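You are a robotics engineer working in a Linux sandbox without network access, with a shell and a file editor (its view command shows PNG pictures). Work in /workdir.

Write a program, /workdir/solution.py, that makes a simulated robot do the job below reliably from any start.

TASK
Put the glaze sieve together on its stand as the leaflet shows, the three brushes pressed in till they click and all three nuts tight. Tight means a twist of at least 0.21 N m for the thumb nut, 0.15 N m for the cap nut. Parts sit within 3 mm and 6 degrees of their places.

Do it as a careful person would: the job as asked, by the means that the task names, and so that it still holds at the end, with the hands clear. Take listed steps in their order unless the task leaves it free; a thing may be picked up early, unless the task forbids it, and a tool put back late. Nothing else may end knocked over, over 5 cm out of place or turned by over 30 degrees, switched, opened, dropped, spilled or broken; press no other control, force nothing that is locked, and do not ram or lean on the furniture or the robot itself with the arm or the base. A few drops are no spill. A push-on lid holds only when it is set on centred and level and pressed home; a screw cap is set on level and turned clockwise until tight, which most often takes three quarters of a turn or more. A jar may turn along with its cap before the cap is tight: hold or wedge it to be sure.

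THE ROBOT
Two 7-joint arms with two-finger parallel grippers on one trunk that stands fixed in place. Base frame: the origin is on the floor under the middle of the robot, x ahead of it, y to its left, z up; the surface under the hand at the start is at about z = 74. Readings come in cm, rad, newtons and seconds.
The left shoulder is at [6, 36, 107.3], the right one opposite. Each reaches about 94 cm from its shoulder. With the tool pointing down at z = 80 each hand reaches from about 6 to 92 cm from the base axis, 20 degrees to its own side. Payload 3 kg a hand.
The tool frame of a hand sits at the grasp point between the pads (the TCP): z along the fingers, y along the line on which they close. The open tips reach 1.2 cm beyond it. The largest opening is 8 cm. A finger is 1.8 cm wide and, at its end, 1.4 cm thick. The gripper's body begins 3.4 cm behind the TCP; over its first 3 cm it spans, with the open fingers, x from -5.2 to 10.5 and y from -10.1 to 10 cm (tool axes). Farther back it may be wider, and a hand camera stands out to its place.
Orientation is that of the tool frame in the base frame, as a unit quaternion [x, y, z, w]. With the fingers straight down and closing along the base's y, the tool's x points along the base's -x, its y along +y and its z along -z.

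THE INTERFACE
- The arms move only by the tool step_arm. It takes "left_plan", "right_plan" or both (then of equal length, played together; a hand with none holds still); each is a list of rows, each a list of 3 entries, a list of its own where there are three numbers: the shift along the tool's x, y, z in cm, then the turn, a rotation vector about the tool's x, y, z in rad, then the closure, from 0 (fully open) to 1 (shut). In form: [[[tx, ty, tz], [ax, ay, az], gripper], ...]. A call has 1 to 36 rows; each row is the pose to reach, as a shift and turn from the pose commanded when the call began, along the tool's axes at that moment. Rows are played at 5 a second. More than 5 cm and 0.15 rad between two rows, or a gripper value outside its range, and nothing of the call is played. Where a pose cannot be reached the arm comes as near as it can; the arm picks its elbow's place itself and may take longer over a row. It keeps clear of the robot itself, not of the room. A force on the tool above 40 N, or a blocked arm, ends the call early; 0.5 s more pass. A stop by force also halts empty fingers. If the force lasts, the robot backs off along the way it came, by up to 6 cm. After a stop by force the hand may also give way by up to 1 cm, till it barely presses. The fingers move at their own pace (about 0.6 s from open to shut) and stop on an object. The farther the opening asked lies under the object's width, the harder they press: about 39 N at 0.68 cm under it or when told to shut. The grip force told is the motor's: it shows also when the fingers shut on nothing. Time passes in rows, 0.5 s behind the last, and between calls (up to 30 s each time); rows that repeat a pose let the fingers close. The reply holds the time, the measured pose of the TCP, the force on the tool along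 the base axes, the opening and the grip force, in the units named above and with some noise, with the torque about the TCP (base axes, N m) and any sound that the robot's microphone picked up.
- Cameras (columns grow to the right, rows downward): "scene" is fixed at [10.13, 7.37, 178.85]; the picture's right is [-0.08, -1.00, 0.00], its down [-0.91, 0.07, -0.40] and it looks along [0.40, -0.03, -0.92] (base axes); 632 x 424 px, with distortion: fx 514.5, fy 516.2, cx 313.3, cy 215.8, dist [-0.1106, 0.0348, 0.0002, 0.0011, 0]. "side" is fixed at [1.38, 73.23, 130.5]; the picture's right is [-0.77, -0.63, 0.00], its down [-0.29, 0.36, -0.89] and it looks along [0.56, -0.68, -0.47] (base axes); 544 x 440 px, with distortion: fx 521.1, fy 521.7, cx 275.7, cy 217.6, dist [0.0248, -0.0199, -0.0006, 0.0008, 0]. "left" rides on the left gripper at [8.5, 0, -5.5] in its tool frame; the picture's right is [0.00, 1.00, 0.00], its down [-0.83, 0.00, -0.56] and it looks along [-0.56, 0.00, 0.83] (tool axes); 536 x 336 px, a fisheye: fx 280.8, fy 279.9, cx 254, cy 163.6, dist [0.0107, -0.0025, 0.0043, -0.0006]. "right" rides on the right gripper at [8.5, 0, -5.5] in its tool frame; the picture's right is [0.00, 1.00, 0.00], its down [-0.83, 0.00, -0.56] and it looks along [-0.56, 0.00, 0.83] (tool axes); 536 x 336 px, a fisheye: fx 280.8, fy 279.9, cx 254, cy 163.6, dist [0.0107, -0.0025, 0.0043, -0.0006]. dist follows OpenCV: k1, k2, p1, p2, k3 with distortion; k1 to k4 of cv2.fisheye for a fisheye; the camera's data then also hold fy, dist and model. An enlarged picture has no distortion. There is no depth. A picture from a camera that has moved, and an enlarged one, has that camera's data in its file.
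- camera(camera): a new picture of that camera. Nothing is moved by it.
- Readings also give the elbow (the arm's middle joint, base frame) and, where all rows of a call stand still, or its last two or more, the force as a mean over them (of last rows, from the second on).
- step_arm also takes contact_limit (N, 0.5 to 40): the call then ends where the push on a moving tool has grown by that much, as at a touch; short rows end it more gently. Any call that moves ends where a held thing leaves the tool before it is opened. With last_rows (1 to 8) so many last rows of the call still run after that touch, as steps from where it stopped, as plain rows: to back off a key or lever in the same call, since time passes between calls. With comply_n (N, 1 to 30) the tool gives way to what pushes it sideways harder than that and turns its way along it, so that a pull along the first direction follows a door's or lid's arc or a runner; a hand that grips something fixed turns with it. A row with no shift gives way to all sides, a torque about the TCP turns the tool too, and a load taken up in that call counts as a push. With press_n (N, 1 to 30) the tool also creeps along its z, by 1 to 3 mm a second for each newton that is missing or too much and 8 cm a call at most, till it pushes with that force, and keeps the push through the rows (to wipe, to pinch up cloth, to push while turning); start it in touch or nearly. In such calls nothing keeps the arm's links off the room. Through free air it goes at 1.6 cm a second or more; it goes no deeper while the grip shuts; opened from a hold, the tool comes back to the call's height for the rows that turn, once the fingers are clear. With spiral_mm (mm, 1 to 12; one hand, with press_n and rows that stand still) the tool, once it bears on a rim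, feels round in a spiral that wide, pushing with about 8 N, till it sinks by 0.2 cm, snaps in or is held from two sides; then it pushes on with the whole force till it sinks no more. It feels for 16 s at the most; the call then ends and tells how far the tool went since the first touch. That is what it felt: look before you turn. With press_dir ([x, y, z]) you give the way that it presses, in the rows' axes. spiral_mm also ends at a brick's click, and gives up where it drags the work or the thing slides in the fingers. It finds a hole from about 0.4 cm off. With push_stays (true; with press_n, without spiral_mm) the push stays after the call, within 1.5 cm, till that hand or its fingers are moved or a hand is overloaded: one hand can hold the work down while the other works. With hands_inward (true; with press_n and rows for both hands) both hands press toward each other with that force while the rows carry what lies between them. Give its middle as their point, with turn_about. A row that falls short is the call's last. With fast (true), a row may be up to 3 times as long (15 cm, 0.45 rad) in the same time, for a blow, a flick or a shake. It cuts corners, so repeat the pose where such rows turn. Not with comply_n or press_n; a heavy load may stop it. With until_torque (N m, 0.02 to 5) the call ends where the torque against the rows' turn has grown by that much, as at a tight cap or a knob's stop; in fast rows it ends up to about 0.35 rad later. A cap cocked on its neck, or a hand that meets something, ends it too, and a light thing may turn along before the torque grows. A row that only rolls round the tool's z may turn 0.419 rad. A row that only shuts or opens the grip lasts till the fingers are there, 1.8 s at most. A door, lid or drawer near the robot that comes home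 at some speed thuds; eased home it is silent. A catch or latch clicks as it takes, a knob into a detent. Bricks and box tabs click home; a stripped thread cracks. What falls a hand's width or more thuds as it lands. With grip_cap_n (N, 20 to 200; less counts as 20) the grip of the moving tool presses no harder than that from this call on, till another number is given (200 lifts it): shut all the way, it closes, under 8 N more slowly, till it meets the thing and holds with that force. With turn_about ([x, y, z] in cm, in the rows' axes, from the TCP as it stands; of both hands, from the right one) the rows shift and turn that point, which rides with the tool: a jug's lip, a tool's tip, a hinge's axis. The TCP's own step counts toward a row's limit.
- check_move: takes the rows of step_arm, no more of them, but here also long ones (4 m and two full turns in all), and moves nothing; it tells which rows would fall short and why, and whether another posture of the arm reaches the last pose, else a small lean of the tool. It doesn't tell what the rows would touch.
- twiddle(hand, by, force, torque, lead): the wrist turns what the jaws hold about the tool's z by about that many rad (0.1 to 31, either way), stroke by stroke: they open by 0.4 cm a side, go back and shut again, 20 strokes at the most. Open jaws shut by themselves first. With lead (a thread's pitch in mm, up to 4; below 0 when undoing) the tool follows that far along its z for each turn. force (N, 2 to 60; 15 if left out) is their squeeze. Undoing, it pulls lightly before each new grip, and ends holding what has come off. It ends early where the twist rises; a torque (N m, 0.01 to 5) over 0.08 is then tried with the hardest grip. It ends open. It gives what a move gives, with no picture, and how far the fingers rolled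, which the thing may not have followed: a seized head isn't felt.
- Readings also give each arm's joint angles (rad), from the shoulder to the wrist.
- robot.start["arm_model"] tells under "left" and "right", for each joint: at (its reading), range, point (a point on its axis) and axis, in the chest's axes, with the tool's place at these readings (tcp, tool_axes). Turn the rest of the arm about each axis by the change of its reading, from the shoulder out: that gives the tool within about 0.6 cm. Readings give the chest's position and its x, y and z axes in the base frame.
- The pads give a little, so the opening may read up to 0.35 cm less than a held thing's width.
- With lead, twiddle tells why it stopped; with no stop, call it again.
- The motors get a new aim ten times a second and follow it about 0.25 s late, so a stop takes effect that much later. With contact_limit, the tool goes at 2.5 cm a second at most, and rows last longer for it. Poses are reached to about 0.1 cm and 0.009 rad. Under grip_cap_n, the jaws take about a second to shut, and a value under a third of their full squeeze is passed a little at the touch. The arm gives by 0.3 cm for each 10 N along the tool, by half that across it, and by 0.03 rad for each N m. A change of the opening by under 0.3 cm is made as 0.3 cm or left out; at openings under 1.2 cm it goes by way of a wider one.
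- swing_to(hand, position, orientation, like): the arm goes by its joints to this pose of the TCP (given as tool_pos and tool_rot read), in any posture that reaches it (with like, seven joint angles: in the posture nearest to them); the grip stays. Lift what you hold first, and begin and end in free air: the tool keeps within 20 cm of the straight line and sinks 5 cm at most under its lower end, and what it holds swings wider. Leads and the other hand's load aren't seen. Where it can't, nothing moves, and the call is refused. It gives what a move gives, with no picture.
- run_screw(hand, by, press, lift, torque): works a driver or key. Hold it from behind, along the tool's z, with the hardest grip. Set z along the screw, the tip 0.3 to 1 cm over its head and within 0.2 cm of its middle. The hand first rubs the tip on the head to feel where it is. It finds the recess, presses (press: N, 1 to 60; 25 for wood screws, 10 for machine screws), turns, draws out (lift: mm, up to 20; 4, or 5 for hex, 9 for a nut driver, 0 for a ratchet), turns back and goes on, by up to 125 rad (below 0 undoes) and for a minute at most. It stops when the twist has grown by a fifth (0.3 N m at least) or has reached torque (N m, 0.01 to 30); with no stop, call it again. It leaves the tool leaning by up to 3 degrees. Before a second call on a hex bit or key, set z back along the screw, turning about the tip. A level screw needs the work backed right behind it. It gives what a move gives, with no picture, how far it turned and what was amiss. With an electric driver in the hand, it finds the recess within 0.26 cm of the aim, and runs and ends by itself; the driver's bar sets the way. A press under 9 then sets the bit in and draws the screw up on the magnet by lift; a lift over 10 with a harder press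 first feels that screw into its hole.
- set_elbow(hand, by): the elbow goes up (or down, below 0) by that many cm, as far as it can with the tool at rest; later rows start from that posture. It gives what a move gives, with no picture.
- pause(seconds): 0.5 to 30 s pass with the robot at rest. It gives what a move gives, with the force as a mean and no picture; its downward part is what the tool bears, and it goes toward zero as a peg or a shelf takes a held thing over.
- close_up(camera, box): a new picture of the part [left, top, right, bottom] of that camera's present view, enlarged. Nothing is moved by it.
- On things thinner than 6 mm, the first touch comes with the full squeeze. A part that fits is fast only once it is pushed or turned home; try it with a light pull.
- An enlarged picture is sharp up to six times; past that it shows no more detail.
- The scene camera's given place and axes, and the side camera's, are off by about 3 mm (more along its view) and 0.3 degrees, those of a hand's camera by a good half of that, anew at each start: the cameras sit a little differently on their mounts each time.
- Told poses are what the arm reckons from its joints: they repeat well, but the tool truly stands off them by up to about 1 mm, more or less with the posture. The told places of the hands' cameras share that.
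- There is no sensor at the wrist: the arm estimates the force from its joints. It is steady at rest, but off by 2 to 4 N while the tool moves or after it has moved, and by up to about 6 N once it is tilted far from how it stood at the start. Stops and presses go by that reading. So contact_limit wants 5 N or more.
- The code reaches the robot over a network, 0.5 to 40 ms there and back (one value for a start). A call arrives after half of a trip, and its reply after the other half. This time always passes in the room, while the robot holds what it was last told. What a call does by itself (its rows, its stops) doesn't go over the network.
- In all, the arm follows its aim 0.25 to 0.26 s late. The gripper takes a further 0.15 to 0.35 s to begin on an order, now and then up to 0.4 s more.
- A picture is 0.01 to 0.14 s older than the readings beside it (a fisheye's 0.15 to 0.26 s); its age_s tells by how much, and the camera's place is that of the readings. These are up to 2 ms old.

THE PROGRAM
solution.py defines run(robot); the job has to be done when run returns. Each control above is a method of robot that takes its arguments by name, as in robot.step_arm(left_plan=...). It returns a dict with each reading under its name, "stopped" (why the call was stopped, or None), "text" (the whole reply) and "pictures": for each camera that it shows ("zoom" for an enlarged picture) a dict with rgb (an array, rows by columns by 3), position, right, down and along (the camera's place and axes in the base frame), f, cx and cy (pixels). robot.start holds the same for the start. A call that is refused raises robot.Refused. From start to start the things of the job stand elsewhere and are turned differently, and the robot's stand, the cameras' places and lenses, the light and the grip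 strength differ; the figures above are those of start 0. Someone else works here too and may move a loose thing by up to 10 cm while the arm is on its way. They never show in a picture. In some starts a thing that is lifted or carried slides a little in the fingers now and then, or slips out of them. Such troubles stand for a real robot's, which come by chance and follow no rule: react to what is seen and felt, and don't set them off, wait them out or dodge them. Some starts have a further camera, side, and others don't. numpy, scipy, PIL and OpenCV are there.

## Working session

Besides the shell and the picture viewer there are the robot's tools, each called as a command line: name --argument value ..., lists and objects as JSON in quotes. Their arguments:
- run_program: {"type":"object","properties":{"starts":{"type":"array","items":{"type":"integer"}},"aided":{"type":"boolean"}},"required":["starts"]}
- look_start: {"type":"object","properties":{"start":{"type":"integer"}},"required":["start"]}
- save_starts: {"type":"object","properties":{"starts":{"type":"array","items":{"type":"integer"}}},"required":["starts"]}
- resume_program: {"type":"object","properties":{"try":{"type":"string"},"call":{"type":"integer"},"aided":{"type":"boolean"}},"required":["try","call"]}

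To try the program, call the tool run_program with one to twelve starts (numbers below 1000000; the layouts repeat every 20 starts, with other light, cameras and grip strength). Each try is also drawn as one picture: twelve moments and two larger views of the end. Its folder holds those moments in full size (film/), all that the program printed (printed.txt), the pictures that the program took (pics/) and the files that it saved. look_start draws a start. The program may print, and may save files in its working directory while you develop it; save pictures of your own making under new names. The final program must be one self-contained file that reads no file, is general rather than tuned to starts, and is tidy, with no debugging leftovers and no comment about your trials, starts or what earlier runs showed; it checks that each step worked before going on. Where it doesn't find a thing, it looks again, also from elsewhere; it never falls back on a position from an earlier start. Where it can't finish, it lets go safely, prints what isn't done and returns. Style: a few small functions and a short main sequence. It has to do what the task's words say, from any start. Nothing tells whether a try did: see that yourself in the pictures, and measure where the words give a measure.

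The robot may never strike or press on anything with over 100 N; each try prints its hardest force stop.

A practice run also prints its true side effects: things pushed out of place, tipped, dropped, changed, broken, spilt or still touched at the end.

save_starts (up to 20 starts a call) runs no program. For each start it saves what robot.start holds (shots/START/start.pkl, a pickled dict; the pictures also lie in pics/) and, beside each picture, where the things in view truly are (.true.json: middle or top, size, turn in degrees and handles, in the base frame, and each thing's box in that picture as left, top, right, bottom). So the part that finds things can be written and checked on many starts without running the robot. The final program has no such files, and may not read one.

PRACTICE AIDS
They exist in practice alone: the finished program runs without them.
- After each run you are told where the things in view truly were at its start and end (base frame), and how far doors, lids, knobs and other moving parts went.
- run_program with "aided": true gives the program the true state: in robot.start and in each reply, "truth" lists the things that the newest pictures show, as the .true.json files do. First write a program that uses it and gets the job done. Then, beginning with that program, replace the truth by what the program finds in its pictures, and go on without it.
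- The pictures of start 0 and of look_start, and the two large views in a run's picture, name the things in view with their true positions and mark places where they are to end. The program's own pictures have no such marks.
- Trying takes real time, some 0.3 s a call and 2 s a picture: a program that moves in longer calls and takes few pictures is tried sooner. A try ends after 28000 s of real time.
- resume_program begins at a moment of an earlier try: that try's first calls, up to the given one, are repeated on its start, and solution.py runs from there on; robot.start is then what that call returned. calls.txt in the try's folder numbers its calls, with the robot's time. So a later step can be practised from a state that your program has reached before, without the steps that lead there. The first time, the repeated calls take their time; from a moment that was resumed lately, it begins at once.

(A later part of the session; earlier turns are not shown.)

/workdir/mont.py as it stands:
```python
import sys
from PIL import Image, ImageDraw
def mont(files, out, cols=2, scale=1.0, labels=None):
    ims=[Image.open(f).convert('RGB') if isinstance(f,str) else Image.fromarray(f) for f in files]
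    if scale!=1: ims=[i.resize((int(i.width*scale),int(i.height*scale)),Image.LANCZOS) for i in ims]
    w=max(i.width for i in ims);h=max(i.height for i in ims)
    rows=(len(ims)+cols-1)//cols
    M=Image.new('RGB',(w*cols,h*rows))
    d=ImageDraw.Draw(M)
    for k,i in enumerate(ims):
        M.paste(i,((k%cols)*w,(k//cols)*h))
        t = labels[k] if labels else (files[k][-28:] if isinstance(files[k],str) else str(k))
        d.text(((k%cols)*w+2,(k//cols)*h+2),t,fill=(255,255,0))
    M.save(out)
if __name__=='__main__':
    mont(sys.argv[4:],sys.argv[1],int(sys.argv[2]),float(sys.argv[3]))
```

```bash
cd /workdir && ls && cat src/a_geo.py
```

```text
dev.py
head.py
meas.py
mech.py
mont.py
pics
runs
shots
solution.py
src
start0
truth.py
v
x1.py
x2.py
x3.py
x4.py
x5.py
x6.py
x7.py
"""Assembles the glaze sieve on its stand, in the order of the leaflet.

Lengths are in cm and angles in degrees; a pose is a 4x4 matrix. Every thing is described by one
solid model, which serves to find it in pictures, to tell what hides what, and to keep the hands clear.
"""
from dataclasses import dataclass
from functools import lru_cache
from itertools import product

import cv2
import numpy as np
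from numpy.linalg import inv, norm
from scipy.spatial import ConvexHull
from scipy.spatial.transform import Rotation

TABLE = 74.0


class Trouble(Exception):
    """A step did not work."""


# ---------------------------------------------------------------- poses

def pose(at=(0, 0, 0), yaw=0.0, tilt=0.0, spin=0.0):
    """A frame at a point, turned about z, then about its own y, then about its own z."""
    frame = np.eye(4)
    frame[:3, :3] = Rotation.from_euler("ZYZ", [yaw, tilt, spin], degrees=True).as_matrix()
    frame[:3, 3] = at
    return frame


def moved(frame, points):
    return np.asarray(points, float) @ frame[:3, :3].T + frame[:3, 3]


def raised(frame, height):
    return pose((0, 0, height)) @ frame


def unit(v):
    return v / (norm(v, axis=-1, keepdims=True) + 1e-12)


def heading(yaw):
    return np.array([np.cos(np.radians(yaw)), np.sin(np.radians(yaw)), 0.0])


def bearing(v):
    return np.degrees(np.arctan2(v[1], v[0]))


def yaw_of(frame):
    return bearing(frame[:3, 1]) - 90


def tilt_of(frame):
    return np.degrees(np.arccos(np.clip(frame[2, 2], -1, 1)))


def wrap(angle, period=360):
    return (angle + period / 2) % period - period / 2


# ---------------------------------------------------------------- solids

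class Round:
    """An upright cylinder or cone (r may be a pair: below, above)."""

    def __init__(self, z0, z1, r, colour=None, at=(0, 0), cut=False):
        self.z, self.r = np.array([z0, z1], float), np.broadcast_to(r, 2).astype(float)
        self.at, self.colour, self.cut = np.array([*at, 0.0]), colour, cut

    def distance(self, p):
        radius = np.interp(p[..., 2], self.z, self.r)
        side = np.hypot(p[..., 0] - self.at[0], p[..., 1] - self.at[1]) - radius
        ends = np.maximum(self.z[0] - p[..., 2], p[..., 2] - self.z[1])
        return np.where((side > 0) & (ends > 0), np.hypot(side, ends), np.maximum(side, ends))

    def ring(self, z, r, step):
        a = np.linspace(0, 2 * np.pi, int(2 * np.pi * r / step) + 4, endpoint=False)
        out = np.c_[np.cos(a), np.sin(a), 0 * a]
        return self.at + r * out + (0, 0, z), np.cross((0, 0, 1), out)

    def edges(self, step, eye):
        """Points and directions of the two rims and of the two outlines seen from the eye."""
        lines = [self.ring(z, r, step) for z, r in zip(self.z, self.r)]
        away = eye - self.at - (0, 0, self.z[0])
        reach = self.r[0] + np.diff(self.r)[0] / np.diff(self.z)[0] * away[2]
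        if abs(reach) < norm(away[:2]) and not self.cut:
            half = np.degrees(np.arccos(reach / norm(away[:2])))
            for out in (heading(bearing(away) - half), heading(bearing(away) + half)):
                lines.append(line(*(self.at + r * out + (0, 0, z) for z, r in zip(self.z, self.r)), step))
        return lines

    def surface(self, step):
        outline = [(0, self.z[0]), *zip(self.r, self.z), (0, self.z[1])]
        rings = [p for a, b in zip(outline, outline[1:])
                 for p in np.linspace(a, b, int(norm(np.subtract(a, b)) / step) + 2)]
        return np.vstack([self.ring(z, r, step)[0] for r, z in rings])


class Hull:
    """The convex solid round some corners."""

    def __init__(self, corners, colour=None, cut=False):
        self.hull, self.colour, self.cut = ConvexHull(corners), colour, cut
        self.planes = np.unique(self.hull.equations.round(6), axis=0)

    def distance(self, p):
        return (p @ self.planes[:, :3].T + self.planes[:, 3]).max(axis=-1)

    def edges(self, step, eye):
        hull = self.hull
        return [line(*hull.points[np.delete(face, k)], step)
                for i, face in enumerate(hull.simplices) for k, j in enumerate(hull.neighbors[i])
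                if i < j and hull.equations[i, :3] @ hull.equations[j, :3] < 0.6]

    def surface(self, step):
        points = []
        for corners in self.hull.points[self.hull.simplices]:
            n = int(norm(corners - np.roll(corners, 1, axis=0), axis=1).max() / step) + 1
            points.append(np.array([(i, j, n - i - j) for i in range(n + 1) for j in range(n + 1 - i)]) @ corners / n)
        return np.vstack(points)


def line(a, b, step):
    n = int(norm(b - a) / step) + 1
    return a + np.outer((np.arange(n) + 0.5) / n, b - a), np.tile(unit(b - a), (n, 1))


def box(x, y, z, colour=None, cut=False):
    return Hull(list(product(x, y, z)), colour, cut)


def both(a):
    return -a, a


class Shape:
    """Solids that are added or cut away in their order."""

    def __init__(self, *solids):
        self.solids = solids

    def distance(self, p):
        d = np.full(p.shape[:-1], 99.0)
        for solid in self.solids:
            d = np.maximum(d, -solid.distance(p)) if solid.cut else np.minimum(d, solid.distance(p))
        return d

    def edges(self, step, eye):
        lines = [edge for solid in self.solids for edge in solid.edges(step, eye)]
        points, directions = (np.vstack(column) for column in zip(*lines))
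        keep = thinned(points, step / 4)
        keep = keep[abs(self.distance(points[keep])) < 0.02]
        return points[keep], directions[keep]

    @lru_cache(maxsize=None)
    def surface(self, step=0.5, colour=None):
        points = np.vstack([s.surface(step) for s in self.solids if colour in (None, s.colour)])
        points = points[abs(self.distance(points)) < 0.02]
        return points[thinned(points, step / 2)]


def thinned(points, step):
    return np.unique(np.round(points / step), axis=0, return_index=True)[1]


# ---------------------------------------------------------------- the things

POST = 9.7
RING_OUT = 3.3
RINGS = [RING_OUT * heading(a)[:2] for a in (0, 120, 240)]

STAND = Shape(
    Round(5.6, 7, 7.6, "green"), box(both(2), both(11.1), (5.6, 7), "green"),
    Round(6.4, 7.3, 6.2, cut=True), Round(5.3, 6.4, 5.3, cut=True), Round(0, 4.6, (3.2, 6.25)),
    *(solid for side in both(1) for solid in (
        box(both(5.3), (8.3 * side, 11.1 * side), (0, 0.6), "green"),
        box(both(2), (8.9 * side, 10.9 * side), (0.6, 5.6), "green"),
        Round(7, 13, 0.8, at=(0, POST * side)), Round(13, 15.45, 0.4, at=(0, POST * side)),
        Round(15.45, 15.6, (0.4, 0.3), at=(0, POST * side)))))
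SCREEN = Shape(
    Round(0, 1.3, 6.1), Round(1.3, 1.4, (6.1, 6.0)), Round(0.4, 1.7, 5.3, "yellow", cut=True),
    Round(0.4, 1.8, 1.1), Round(1.8, 3.4, 0.6), Round(3.4, 3.6, (0.6, 0.45)))
ROTOR = Shape(
    *(Round(0, 0.7, 1.68, "orange", at) for at in RINGS), *(Round(-0.3, 1, 1.17, at=at, cut=True) for at in RINGS),
    Round(0, 2.45, 1.2, "orange"), Round(2.45, 2.75, (1.2, 0.85), "orange"), Round(2.75, 7.5, 0.7),
    box(both(0.5), both(0.5), (7.5, 8.6)), Round(8.6, 9.7, 0.3))
BRUSH = Shape(
    Round(0, 1.05, (1.0, 1.05)), Round(1.05, 1.95, 1.1), Round(1.95, 3.2, 1.4, "blue"),
    Round(3.2, 3.35, (1.4, 1.25), "blue"))
HOPPER = Shape(
    Round(0, 1.4, 6.6, "white"), Round(1.4, 6, (6.6, 7.8), "white"),
    Round(-0.3, 1.4, 6.2, "white", cut=True), Round(1.4, 6.2, (6.2, 7.45), "white", cut=True))
BRIDGE = Shape(
    box(both(11.2), both(1.7), (0, 1.2), "white"), Round(-0.3, 1.5, 1.13, cut=True),
    *(Round(-0.3, 1.5, 0.5, at=(x, 0), cut=True) for x in both(POST)))
BUSH = Shape(Round(0, 1.2, 1.08, "yellow"), Round(1.2, 2.2, 1.5, "yellow"), Round(-0.3, 2.5, 0.76, cut=True))
NUT = Shape(Round(0, 0.42, 0.8, "black"), Round(0.42, 1.5, 1.48, "black"), Round(-0.3, 1.8, 0.4, cut=True))
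CRANK = Shape(
    Hull([(x, side * y, z) for x, y in ((-1.15, 0.8), (-0.7, 1.15), (5.7, 0.9), (6.25, 0.5))
          for side in both(1) for z in (0, 1.2)], "red"),
    box(both(0.54), both(0.54), (-0.3, 1.5), cut=True), Round(1.2, 4.6, 0.8, at=(5.2, 0)))
CAP = Shape(Round(0, 0.42, 0.8, "yellow"), Round(0.42, 1.7, 1.27, "yellow"))


@lru_cache(maxsize=None)
def gripper(width):
    """A hand with this opening, in its tool frame."""
    def finger(side):
        def section(z, half, inner, outer):
            return [(x, side * (width / 2 + y), z) for x in both(half) for y in (inner, outer)]
        return (Hull(section(1.15, 0.9, 0, 1.45) + section(-0.8, 0.9, 0, 1.45)),
                Hull(section(-0.8, 0.9, 0.7, 1.45) + section(-2.5, 1.05, 1.7, 2.6)),
                Hull(section(-2.5, 1.05, 1.0, 2.6) + section(-3.4, 1.05, 1.0, 2.6)))

    def profile(outline, half):
        return Hull([(x, y, z) for x, z in outline for y in both(half)])

    return Shape(
        *finger(-1), *finger(1),
        profile([(side * x, z) for x, z in ((2.05, -3.4), (2.6, -8), (3.15, -9.3), (3.15, -11.3)) for side in both(1)], 10.2),
        Round(-26, -11.2, 4.6), box(both(3.3), (0, 9.2), (-15, -11.3)), box((-5.2, -2.8), both(1.25), (-8.2, -4.6)),
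        profile([(9.3, -4.8), (10.9, -7), (8.9, -8.4), (7.2, -6.3)], 1.3),
        profile([(2.6, -8.9), (2.9, -9.9), (8.2, -7.9), (7.8, -6.8)], 0.5))


def distance_to(things, points):
    """How far each point lies from the nearest of the things, given as (shape, pose)."""
    flat = points.reshape(-1, 3)
    nearest = np.full(len(flat), 3.0)
    for shape, frame in things:
        local, hull = moved(inv(frame), flat), shape.surface()
        near = ((local > hull.min(axis=0) - 3) & (local < hull.max(axis=0) + 3)).all(axis=1)
        nearest[near] = np.minimum(nearest[near], shape.distance(local[near]))
    return nearest.reshape(points.shape[:-1])
```

```bash
cd /workdir && cat dev.py mech.py x7.py
```

```text
import numpy as np, cv2, pickle, json, time
from scipy.spatial.transform import Rotation as Rot
def down(yaw=0., tilt=0.):
    """yaw in deg about base z; tilt deg about tool y"""
    R0=np.diag([-1.,1,-1])
    return Rot.from_euler('z',yaw,degrees=True).as_matrix()@R0@Rot.from_euler('y',tilt,degrees=True).as_matrix()
def project(pic,P):
    P=np.asarray(P,float); q=(P-pic['position'])@np.array([pic['right'],pic['down'],pic['along']]).T
    x,y=q[...,0]/q[...,2],q[...,1]/q[...,2]
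    k=pic.get('dist'); m=pic.get('model')
    if m=='fisheye':
        r=np.hypot(q[...,0],q[...,1])+1e-12; t=np.arctan2(r,q[...,2]); d=t*(1+k[0]*t**2+k[1]*t**4+k[2]*t**6+k[3]*t**8)
        x,y=q[...,0]*d/r,q[...,1]*d/r
    elif k is not None:
        r2=x*x+y*y; s=1+k[0]*r2+k[1]*r2**2+k[4]*r2**3
        x,y=x*s+2*k[2]*x*y+k[3]*(r2+2*x*x), y*s+k[2]*(r2+2*y*y)+2*k[3]*x*y
    return np.stack([pic['f']*x+pic['cx'],pic.get('fy',pic['f'])*y+pic['cy']],-1)
def ray(pic,uv):
    uv=np.asarray(uv,float)
    K=np.array([[pic['f'],0,pic['cx']],[0,pic.get('fy',pic['f']),pic['cy']],[0,0,1]])
    u=uv.reshape(-1,1,2)
    if pic.get('model')=='fisheye': n=cv2.fisheye.undistortPoints(u,K,np.array(pic['dist']))
    else: n=cv2.undistortPoints(u,K,np.array(pic.get('dist',[0,0,0,0]),float))
    n=n.reshape(-1,2); d=np.c_[n,np.ones(len(n))]@np.array([pic['right'],pic['down'],pic['along']])
    d/=np.linalg.norm(d,axis=1)[:,None]
    return d.reshape(uv.shape[:-1]+(3,))
def onplane(pic,uv,z):
    d=ray(pic,uv); p=np.array(pic['position']); return p+d*((z-p[2])/d[...,2])[...,None]
def load(path):
    from PIL import Image
    path=path.replace('.png','').replace('.json','')
    p=json.load(open(path+'.json')); p={k:(np.array(v) if isinstance(v,list) else v) for k,v in p.items()}
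    p['rgb']=np.array(Image.open(path+'.png').convert('RGB')); return p
class Dev:
    def __init__(s,robot):
        s.r=robot; s.last=robot.start; s.g={h:1-robot.start[h+'_width']/8 if robot.start[h+'_width']<7.9 else 0. for h in('left','right')}; s.shots={}
    def pose(s,h): return np.array(s.last[h+'_tool_pos'],float),Rot.from_quat(s.last[h+'_tool_rot']).as_matrix()
    def call(s,name,**k):
        t=time.time(); r=getattr(s.r,name)(**k)
        if 'left_tool_pos' in r: s.last=r
        s.dt=time.time()-t
        return r
    def move(s,h,p=None,R=None,g=None,step=4.,hold=1,**k):
        p0,R0=s.pose(h); p=p0 if p is None else np.array(p,float); R=R0 if R is None else R
        if g is not None: s.g[h]=g
        d=R0.T@(p-p0); a=Rot.from_matrix(R0.T@R).as_rotvec()
        n=int(max(1,np.ceil(np.linalg.norm(d)/step),np.ceil(np.linalg.norm(a)/.14)))
        if n>34:
            s.move(h,(p+p0)/2,R0@Rot.from_rotvec(a/2).as_matrix(),step=step,hold=0,**k); return s.move(h,p,R,step=step,hold=hold,**k)
        rows=[[(d*min(1,i/n)).tolist(),(a*min(1,i/n)).tolist(),s.g[h]] for i in range(1,n+1+hold)]
        r=s.call('step_arm',**{h+'_plan':rows},**k)
        q,Q=s.pose(h)
        if r['stopped'] or k or getattr(s,'verbose',0): print('move',h,np.round(p,2),'err',np.round(q-p,2),np.round(Rot.from_matrix(Q@R.T).as_rotvec(),3),'F',r[h+'_ft_force'],'w',r[h+'_width'],r[h+'_grasp_force'],'t',r['time_s'],r['stopped'] or '')
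        return r
    def cam(s,c,name=None):
        r=s.call('camera',camera=c); p=r['pictures'][c]; s.shots[c]=p
        if name: s.save(name,p)
        return p
    def save(s,name,p):
        from PIL import Image
        Image.fromarray(p['rgb']).save(name+'.png'); json.dump({k:(v.tolist() if hasattr(v,'tolist') else v) for k,v in p.items() if k!='rgb'},open(name+'.json','w'))
    def zoom(s,c,P,rad,name=None,fresh=True):
        pic=s.cam(c) if fresh else s.shots[c]
        u=project(pic,P); w=rad/np.linalg.norm(np.array(P)-pic['position'])*pic['f']
        H,W=pic['rgb'].shape[:2]
        box=[max(0,u[0]-w),max(0,u[1]-w),min(W,u[0]+w),min(H,u[1]+w)]
        r=s.call('close_up',camera=c,box=[float(b) for b in box]); p=r['pictures']['zoom']
        if name: s.save(name,p)
        return p
CAM=np.array([8.5,0,-5.5]); ALONG=np.array([-.562,0,.827])
def aim(P,dist,R):
    return np.array(P)-R@(CAM+ALONG*dist)
def u2(a): a=np.radians(a); return np.array([np.cos(a),np.sin(a),0])
class M(Dev):
    def T(s,name,near=None,cam='scene'):
        if cam: s.tr=s.call('camera',camera=cam)['truth']
        c=[t for t in s.tr if t['name']==name]
        if near is not None: c.sort(key=lambda t:np.linalg.norm(np.array(t['centre'][:2])-near[:2]))
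        print('  TRUTH',c[0]['name'],c[0]['centre'],c[0]['yaw'],c[0]['tilt'],c[0]['foot_top_z']); return c[0]
    def settle(s,h,p,R):
        for i in range(5):
            s.move(h,p,R,hold=0); q,Q=s.pose(h)
            if np.linalg.norm((q-p)[:2])<.05: break
    def lower(s,h,dz,limit=8,step=.2,**k):
        p,R=s.pose(h); n=int(np.ceil(dz/step)); d=R.T@np.array([0,0,-dz])
        r=s.call('step_arm',**{h+'_plan':[[(d*i/n).tolist(),[0,0,0],s.g[h]] for i in range(1,n+1)]},contact_limit=limit,**k)
        s.rep(h,r,'lower'); return r
    def rep(s,h,r,n=''):
        extra=[l[:150] for l in r['text'].split('\n') if not l.startswith(('left_','right_','chest','time_s','left joints','right joints'))]
        print(n,h,r[h+'_tool_pos'],'F',r[h+'_ft_force'],'T',r[h+'_torque'],'w',r[h+'_width'],r[h+'_grasp_force'],'t',r['time_s'],extra)
    def pick(s,h,p,R,w,name=None):
        p=np.array(p,float); t0=s.T(name,p,cam=None)
        s.move(h,[p[0],p[1],97],R,g=1-w/8); t1=s.T(name,p,cam=h); p[:2]+=np.array(t1['centre'][:2])-t0['centre'][:2]
        s.move(h,[p[0],p[1],97],R); s.move(h,p+[0,0,4],R); s.settle(h,p+[0,0,4],R)
        s.lower(h,4,10,.5); s.move(h,g=1,hold=3); s.move(h,[p[0],p[1],99],R)
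    def release(s,h,w):
        s.move(h,g=1-w/8,hold=2); p,R=s.pose(h); s.move(h,[p[0],p[1],100],R,step=2)
S=np.array([50.6,8,74.]); SY=6.
PARK={'left':([35,55,110],down(0)),'right':([35,-55,110],down(0))}
def world(d,skip):
    d.tr=d.call('camera',camera='scene')['truth']; W=[(STAND,pose(S,SY))]
    for t in d.tr:
        sh={'mesh screen':SCREEN,'brush rotor':ROTOR,'sieve hopper':HOPPER,'sieve bridge':BRIDGE,'brass bush':BUSH,'sieve crank':CRANK,'sieve brush':BRUSH,'thumb nut':NUT,'cap nut':CAP}.get(t['name'])
        if sh is None or np.linalg.norm(np.array(t['centre'][:2])-skip[:2])<1: continue
        F=pose(t['centre'][:2]+[t['foot_top_z'][0]],t['yaw'])
        if sh is ROTOR: F=F@pose((0,-.82,0),90)
        if sh is CRANK: F=F@pose((-2.55,0,0))
        W.append((sh,F))
    return W
def best(W,p,w,yaws,leans):
    out=[]
    for l in leans:
        for y in yaws:
            c=min(distance_to(W,moved(pose(np.array(p)+[0,0,z],y,180+l),gripper(w).surface())).min() for z in (0,3,6))
            out.append((round(min(c,1)-abs(l)*.01-abs(y)*.001,3),round(c,2),y,l))
    out.sort(reverse=True); print(out[:3]); return out[0][2:]
def run(robot):
    d=M(robot); Z=lambda z:np.array([0,0,z])
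    d.move('right',*PARK['right'])
    p=np.array([59.9,21.5,75.5]); y,l=best(world(d,p),p,4.2,range(-200,90,10),(0,))
    d.move('left',[55,30,100],down(y/2)); d.pick('left',p,down(y,l),4.2,'thumb nut'); d.rep('left',d.last)
    P=S+u2(SY+90)*9.7; d.move('left',P+Z(25),down(y/2)); R=down(-60); d.move('left',P+Z(25),R); t=d.T('thumb nut',P,cam='left')
    print(d.call('check_move',left_plan=[[[0,0,0],[0,0,-3],1],[[-60,0,0],[0,0,-3],1]]))
    d.settle('left',P+Z(17.8),R); d.cam('left','nu0')
    d.lower('left',2,6,.1); d.T('thumb nut',P,cam='left'); d.zoom('side',P+Z(15),4,'nu1')
    d.move('left',g=1-3.6/8,hold=2);  d.T('thumb nut',P,cam='left'); d.rep('left',d.call('pause',seconds=2)); d.T('thumb nut',P,cam='left'); d.zoom('side',P+Z(15),4,'nu2')
    for i in range(4):
        r=d.call('twiddle',hand='left',by=3.14 if i<2 else 25,force=15,torque=.3,lead=1.25); d.rep('left',r); print(r['text'].split('\n')[-4:],r['left_joint angles'],d.dt); d.T('thumb nut',P,cam='left')
    d.zoom('side',P+Z(15),4,'nu3')
```

resume_program --try "009_start0" --call 209 --aided true

```text
start 0: the program ran to its end; ended at 448 s after 38 calls; force stops 0; side effects: none; picture: runs/010_start0/film.png
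truly, at the start (base frame, cm): mesh screen middle [35.0, 27.5, 75.8], turned 96.0 degrees; brush rotor middle [45.6, -13.3, 78.9], turned -34.0 degrees; sieve hopper middle [54.1, 34.0, 77.0], turned -86.0 degrees; sieve bridge middle [73.4, -25.4, 74.6], turned 150.0 degrees; brass bush middle [50.0, -30.1, 75.1], turned 29.0 degrees; sieve crank middle [68.9, 4.3, 76.3], turned -107.0 degrees; sieve brush middle [62.5, 11.1, 75.7], turned -116.0 degrees; sieve brush middle [65.8, -7.2, 75.7], turned -179.0 degrees; sieve brush middle [57.0, -12.2, 75.7], turned 117.0 degrees; thumb nut middle [59.9, 21.5, 74.7], turned -22.0 degrees; thumb nut middle [38.2, 9.0, 74.7], turned -146.0 degrees; cap nut middle [36.2, 2.5, 74.9], turned -9.0 degrees; leaflet middle [82.9, 11.7, 87.3], turned -85.0 degrees; catch bowl middle [50.6, 8.0, 76.3], turned 6.0 degrees
truly, at the end (base frame, cm): mesh screen middle [50.6, 7.9, 82.2], turned 100.0 degrees; brush rotor middle [51.4, 8.0, 87.1], turned -89.0 degrees; sieve hopper middle [52.9, 33.2, 77.0], turned -77.0 degrees; sieve bridge middle [50.6, 8.1, 87.6], turned -84.0 degrees; brass bush middle [50.6, 8.0, 88.1], turned 29.0 degrees; sieve crank middle [68.9, 4.3, 76.3], turned -107.0 degrees; sieve brush middle [62.5, 11.1, 75.7], turned -116.0 degrees; sieve brush middle [49.0, 10.8, 82.6], turned -116.0 degrees; sieve brush middle [58.2, -10.0, 75.4], turned 44.0 degrees; thumb nut middle [49.6, 17.7, 89.0], turned 7.0 degrees; thumb nut middle [38.2, 9.0, 74.7], turned -146.0 degrees; cap nut middle [36.2, 2.5, 74.9], turned -9.0 degrees; catch bowl middle [50.6, 8.0, 76.3], turned 6.0 degrees; leaflet middle [82.9, 11.7, 87.3], turned -85.0 degrees
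: 'leaflet', 'centre': [82.9, 11.7, 87.3], 'size': [42.0, 19.3, 26.5], 'yaw': -85.0, 'tilt': 0, 'foot_top_z': [74.0, 100.5]}], 'pictures': {}}
lower left [49.59, 17.63, 91.38] F [1.4, -0.4, -0.1] T [0.18, 0.17, 0.0] w 2.85 38.6 t 269.3 ['stops so far: 1, the hardest at 74 N', "stopped in row 7 (left hand): the force on the tool changed by as much as was asked; the commanded pose now lies on the row's line, as far along as th"]
  TRUTH thumb nut [49.6, 17.6, 90.3] 17.0 0 [89.6, 91.1]
  TRUTH thumb nut [49.6, 17.7, 89.7] 17.0 0 [89.0, 90.5]
 left [49.59, 17.63, 91.38] F [1.5, -0.3, 0.0] T [0.16, 0.18, 0.01] w 3.65 0.1 t 273.4 ['stops so far: 1, the hardest at 74 N']
  TRUTH thumb nut [49.6, 17.7, 89.7] 17.0 0 [89.0, 90.5]
 left [49.58, 17.65, 91.35] F [1.5, 0.0, 0.0] T [0.07, 0.02, -0.17] w 4.45 0.0 t 291.8 ['stops so far: 1, the hardest at 74 N', 'fingers rolled: 3.142', 'strokes: 3']
['chest axes: [[1.0, 0.0, 0.0], [0.0, 1.0, 0.0], [0.0, 0.0, 1.0]]', 'stops so far: 1, the hardest at 74 N', 'fingers rolled: 3.142', 'strokes: 3'] [0.25, 0.042, 0.15, 2.48, -0.021, 0.625, -0.632] 9.990530014038086
  TRUTH thumb nut [49.6, 17.7, 89.7] -163.0 0 [88.9, 90.4]
 left [49.58, 17.59, 91.31] F [0.9, -0.6, -0.3] T [0.32, 0.0, -0.08] w 4.45 0.0 t 310.4 ['stops so far: 1, the hardest at 74 N', 'fingers rolled: 3.142', 'strokes: 3']
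['chest axes: [[1.0, 0.0, 0.0], [0.0, 1.0, 0.0], [0.0, 0.0, 1.0]]', 'stops so far: 1, the hardest at 74 N', 'fingers rolled: 3.142', 'strokes: 3'] [0.236, 0.042, 0.164, 2.482, -0.031, 0.621, -0.63] 9.838237047195435
  TRUTH thumb nut [49.6, 17.7, 89.6] 16.0 0 [88.9, 90.4]
 left [49.52, 17.66, 91.07] F [1.7, -0.9, 0.5] T [0.1, -0.01, -0.03] w 4.45 0.2 t 375.8 ['stops so far: 1, the hardest at 74 N', 'fingers rolled: 18.326', 'strokes: 7']
['chest axes: [[1.0, 0.0, 0.0], [0.0, 1.0, 0.0], [0.0, 0.0, 1.0]]', 'stops so far: 1, the hardest at 74 N', 'fingers rolled: 18.326', 'strokes: 7'] [0.117, 0.045, 0.279, 2.491, -0.019, 0.604, -3.269] 36.46794056892395
  TRUTH thumb nut [49.6, 17.7, 89.3] 45.0 0 [88.5, 90.0]
 left [49.48, 17.85, 90.8] F [1.0, -0.3, -1.4] T [-0.03, -0.14, -0.09] w 4.45 0.1 t 447.5 ['stops so far: 1, the hardest at 74 N', 'fingers rolled: 14.032', 'strokes: 7']
['chest axes: [[1.0, 0.0, 0.0], [0.0, 1.0, 0.0], [0.0, 0.0, 1.0]]', 'stops so far: 1, the hardest at 74 N', 'fingers rolled: 14.032', 'strokes: 7'] [0.176, 0.051, 0.218, 2.487, -0.026, 0.609, -0.794] 41.44433832168579
  TRUTH thumb nut [49.6, 17.7, 89.0] 7.0 0 [88.2, 89.7]
```

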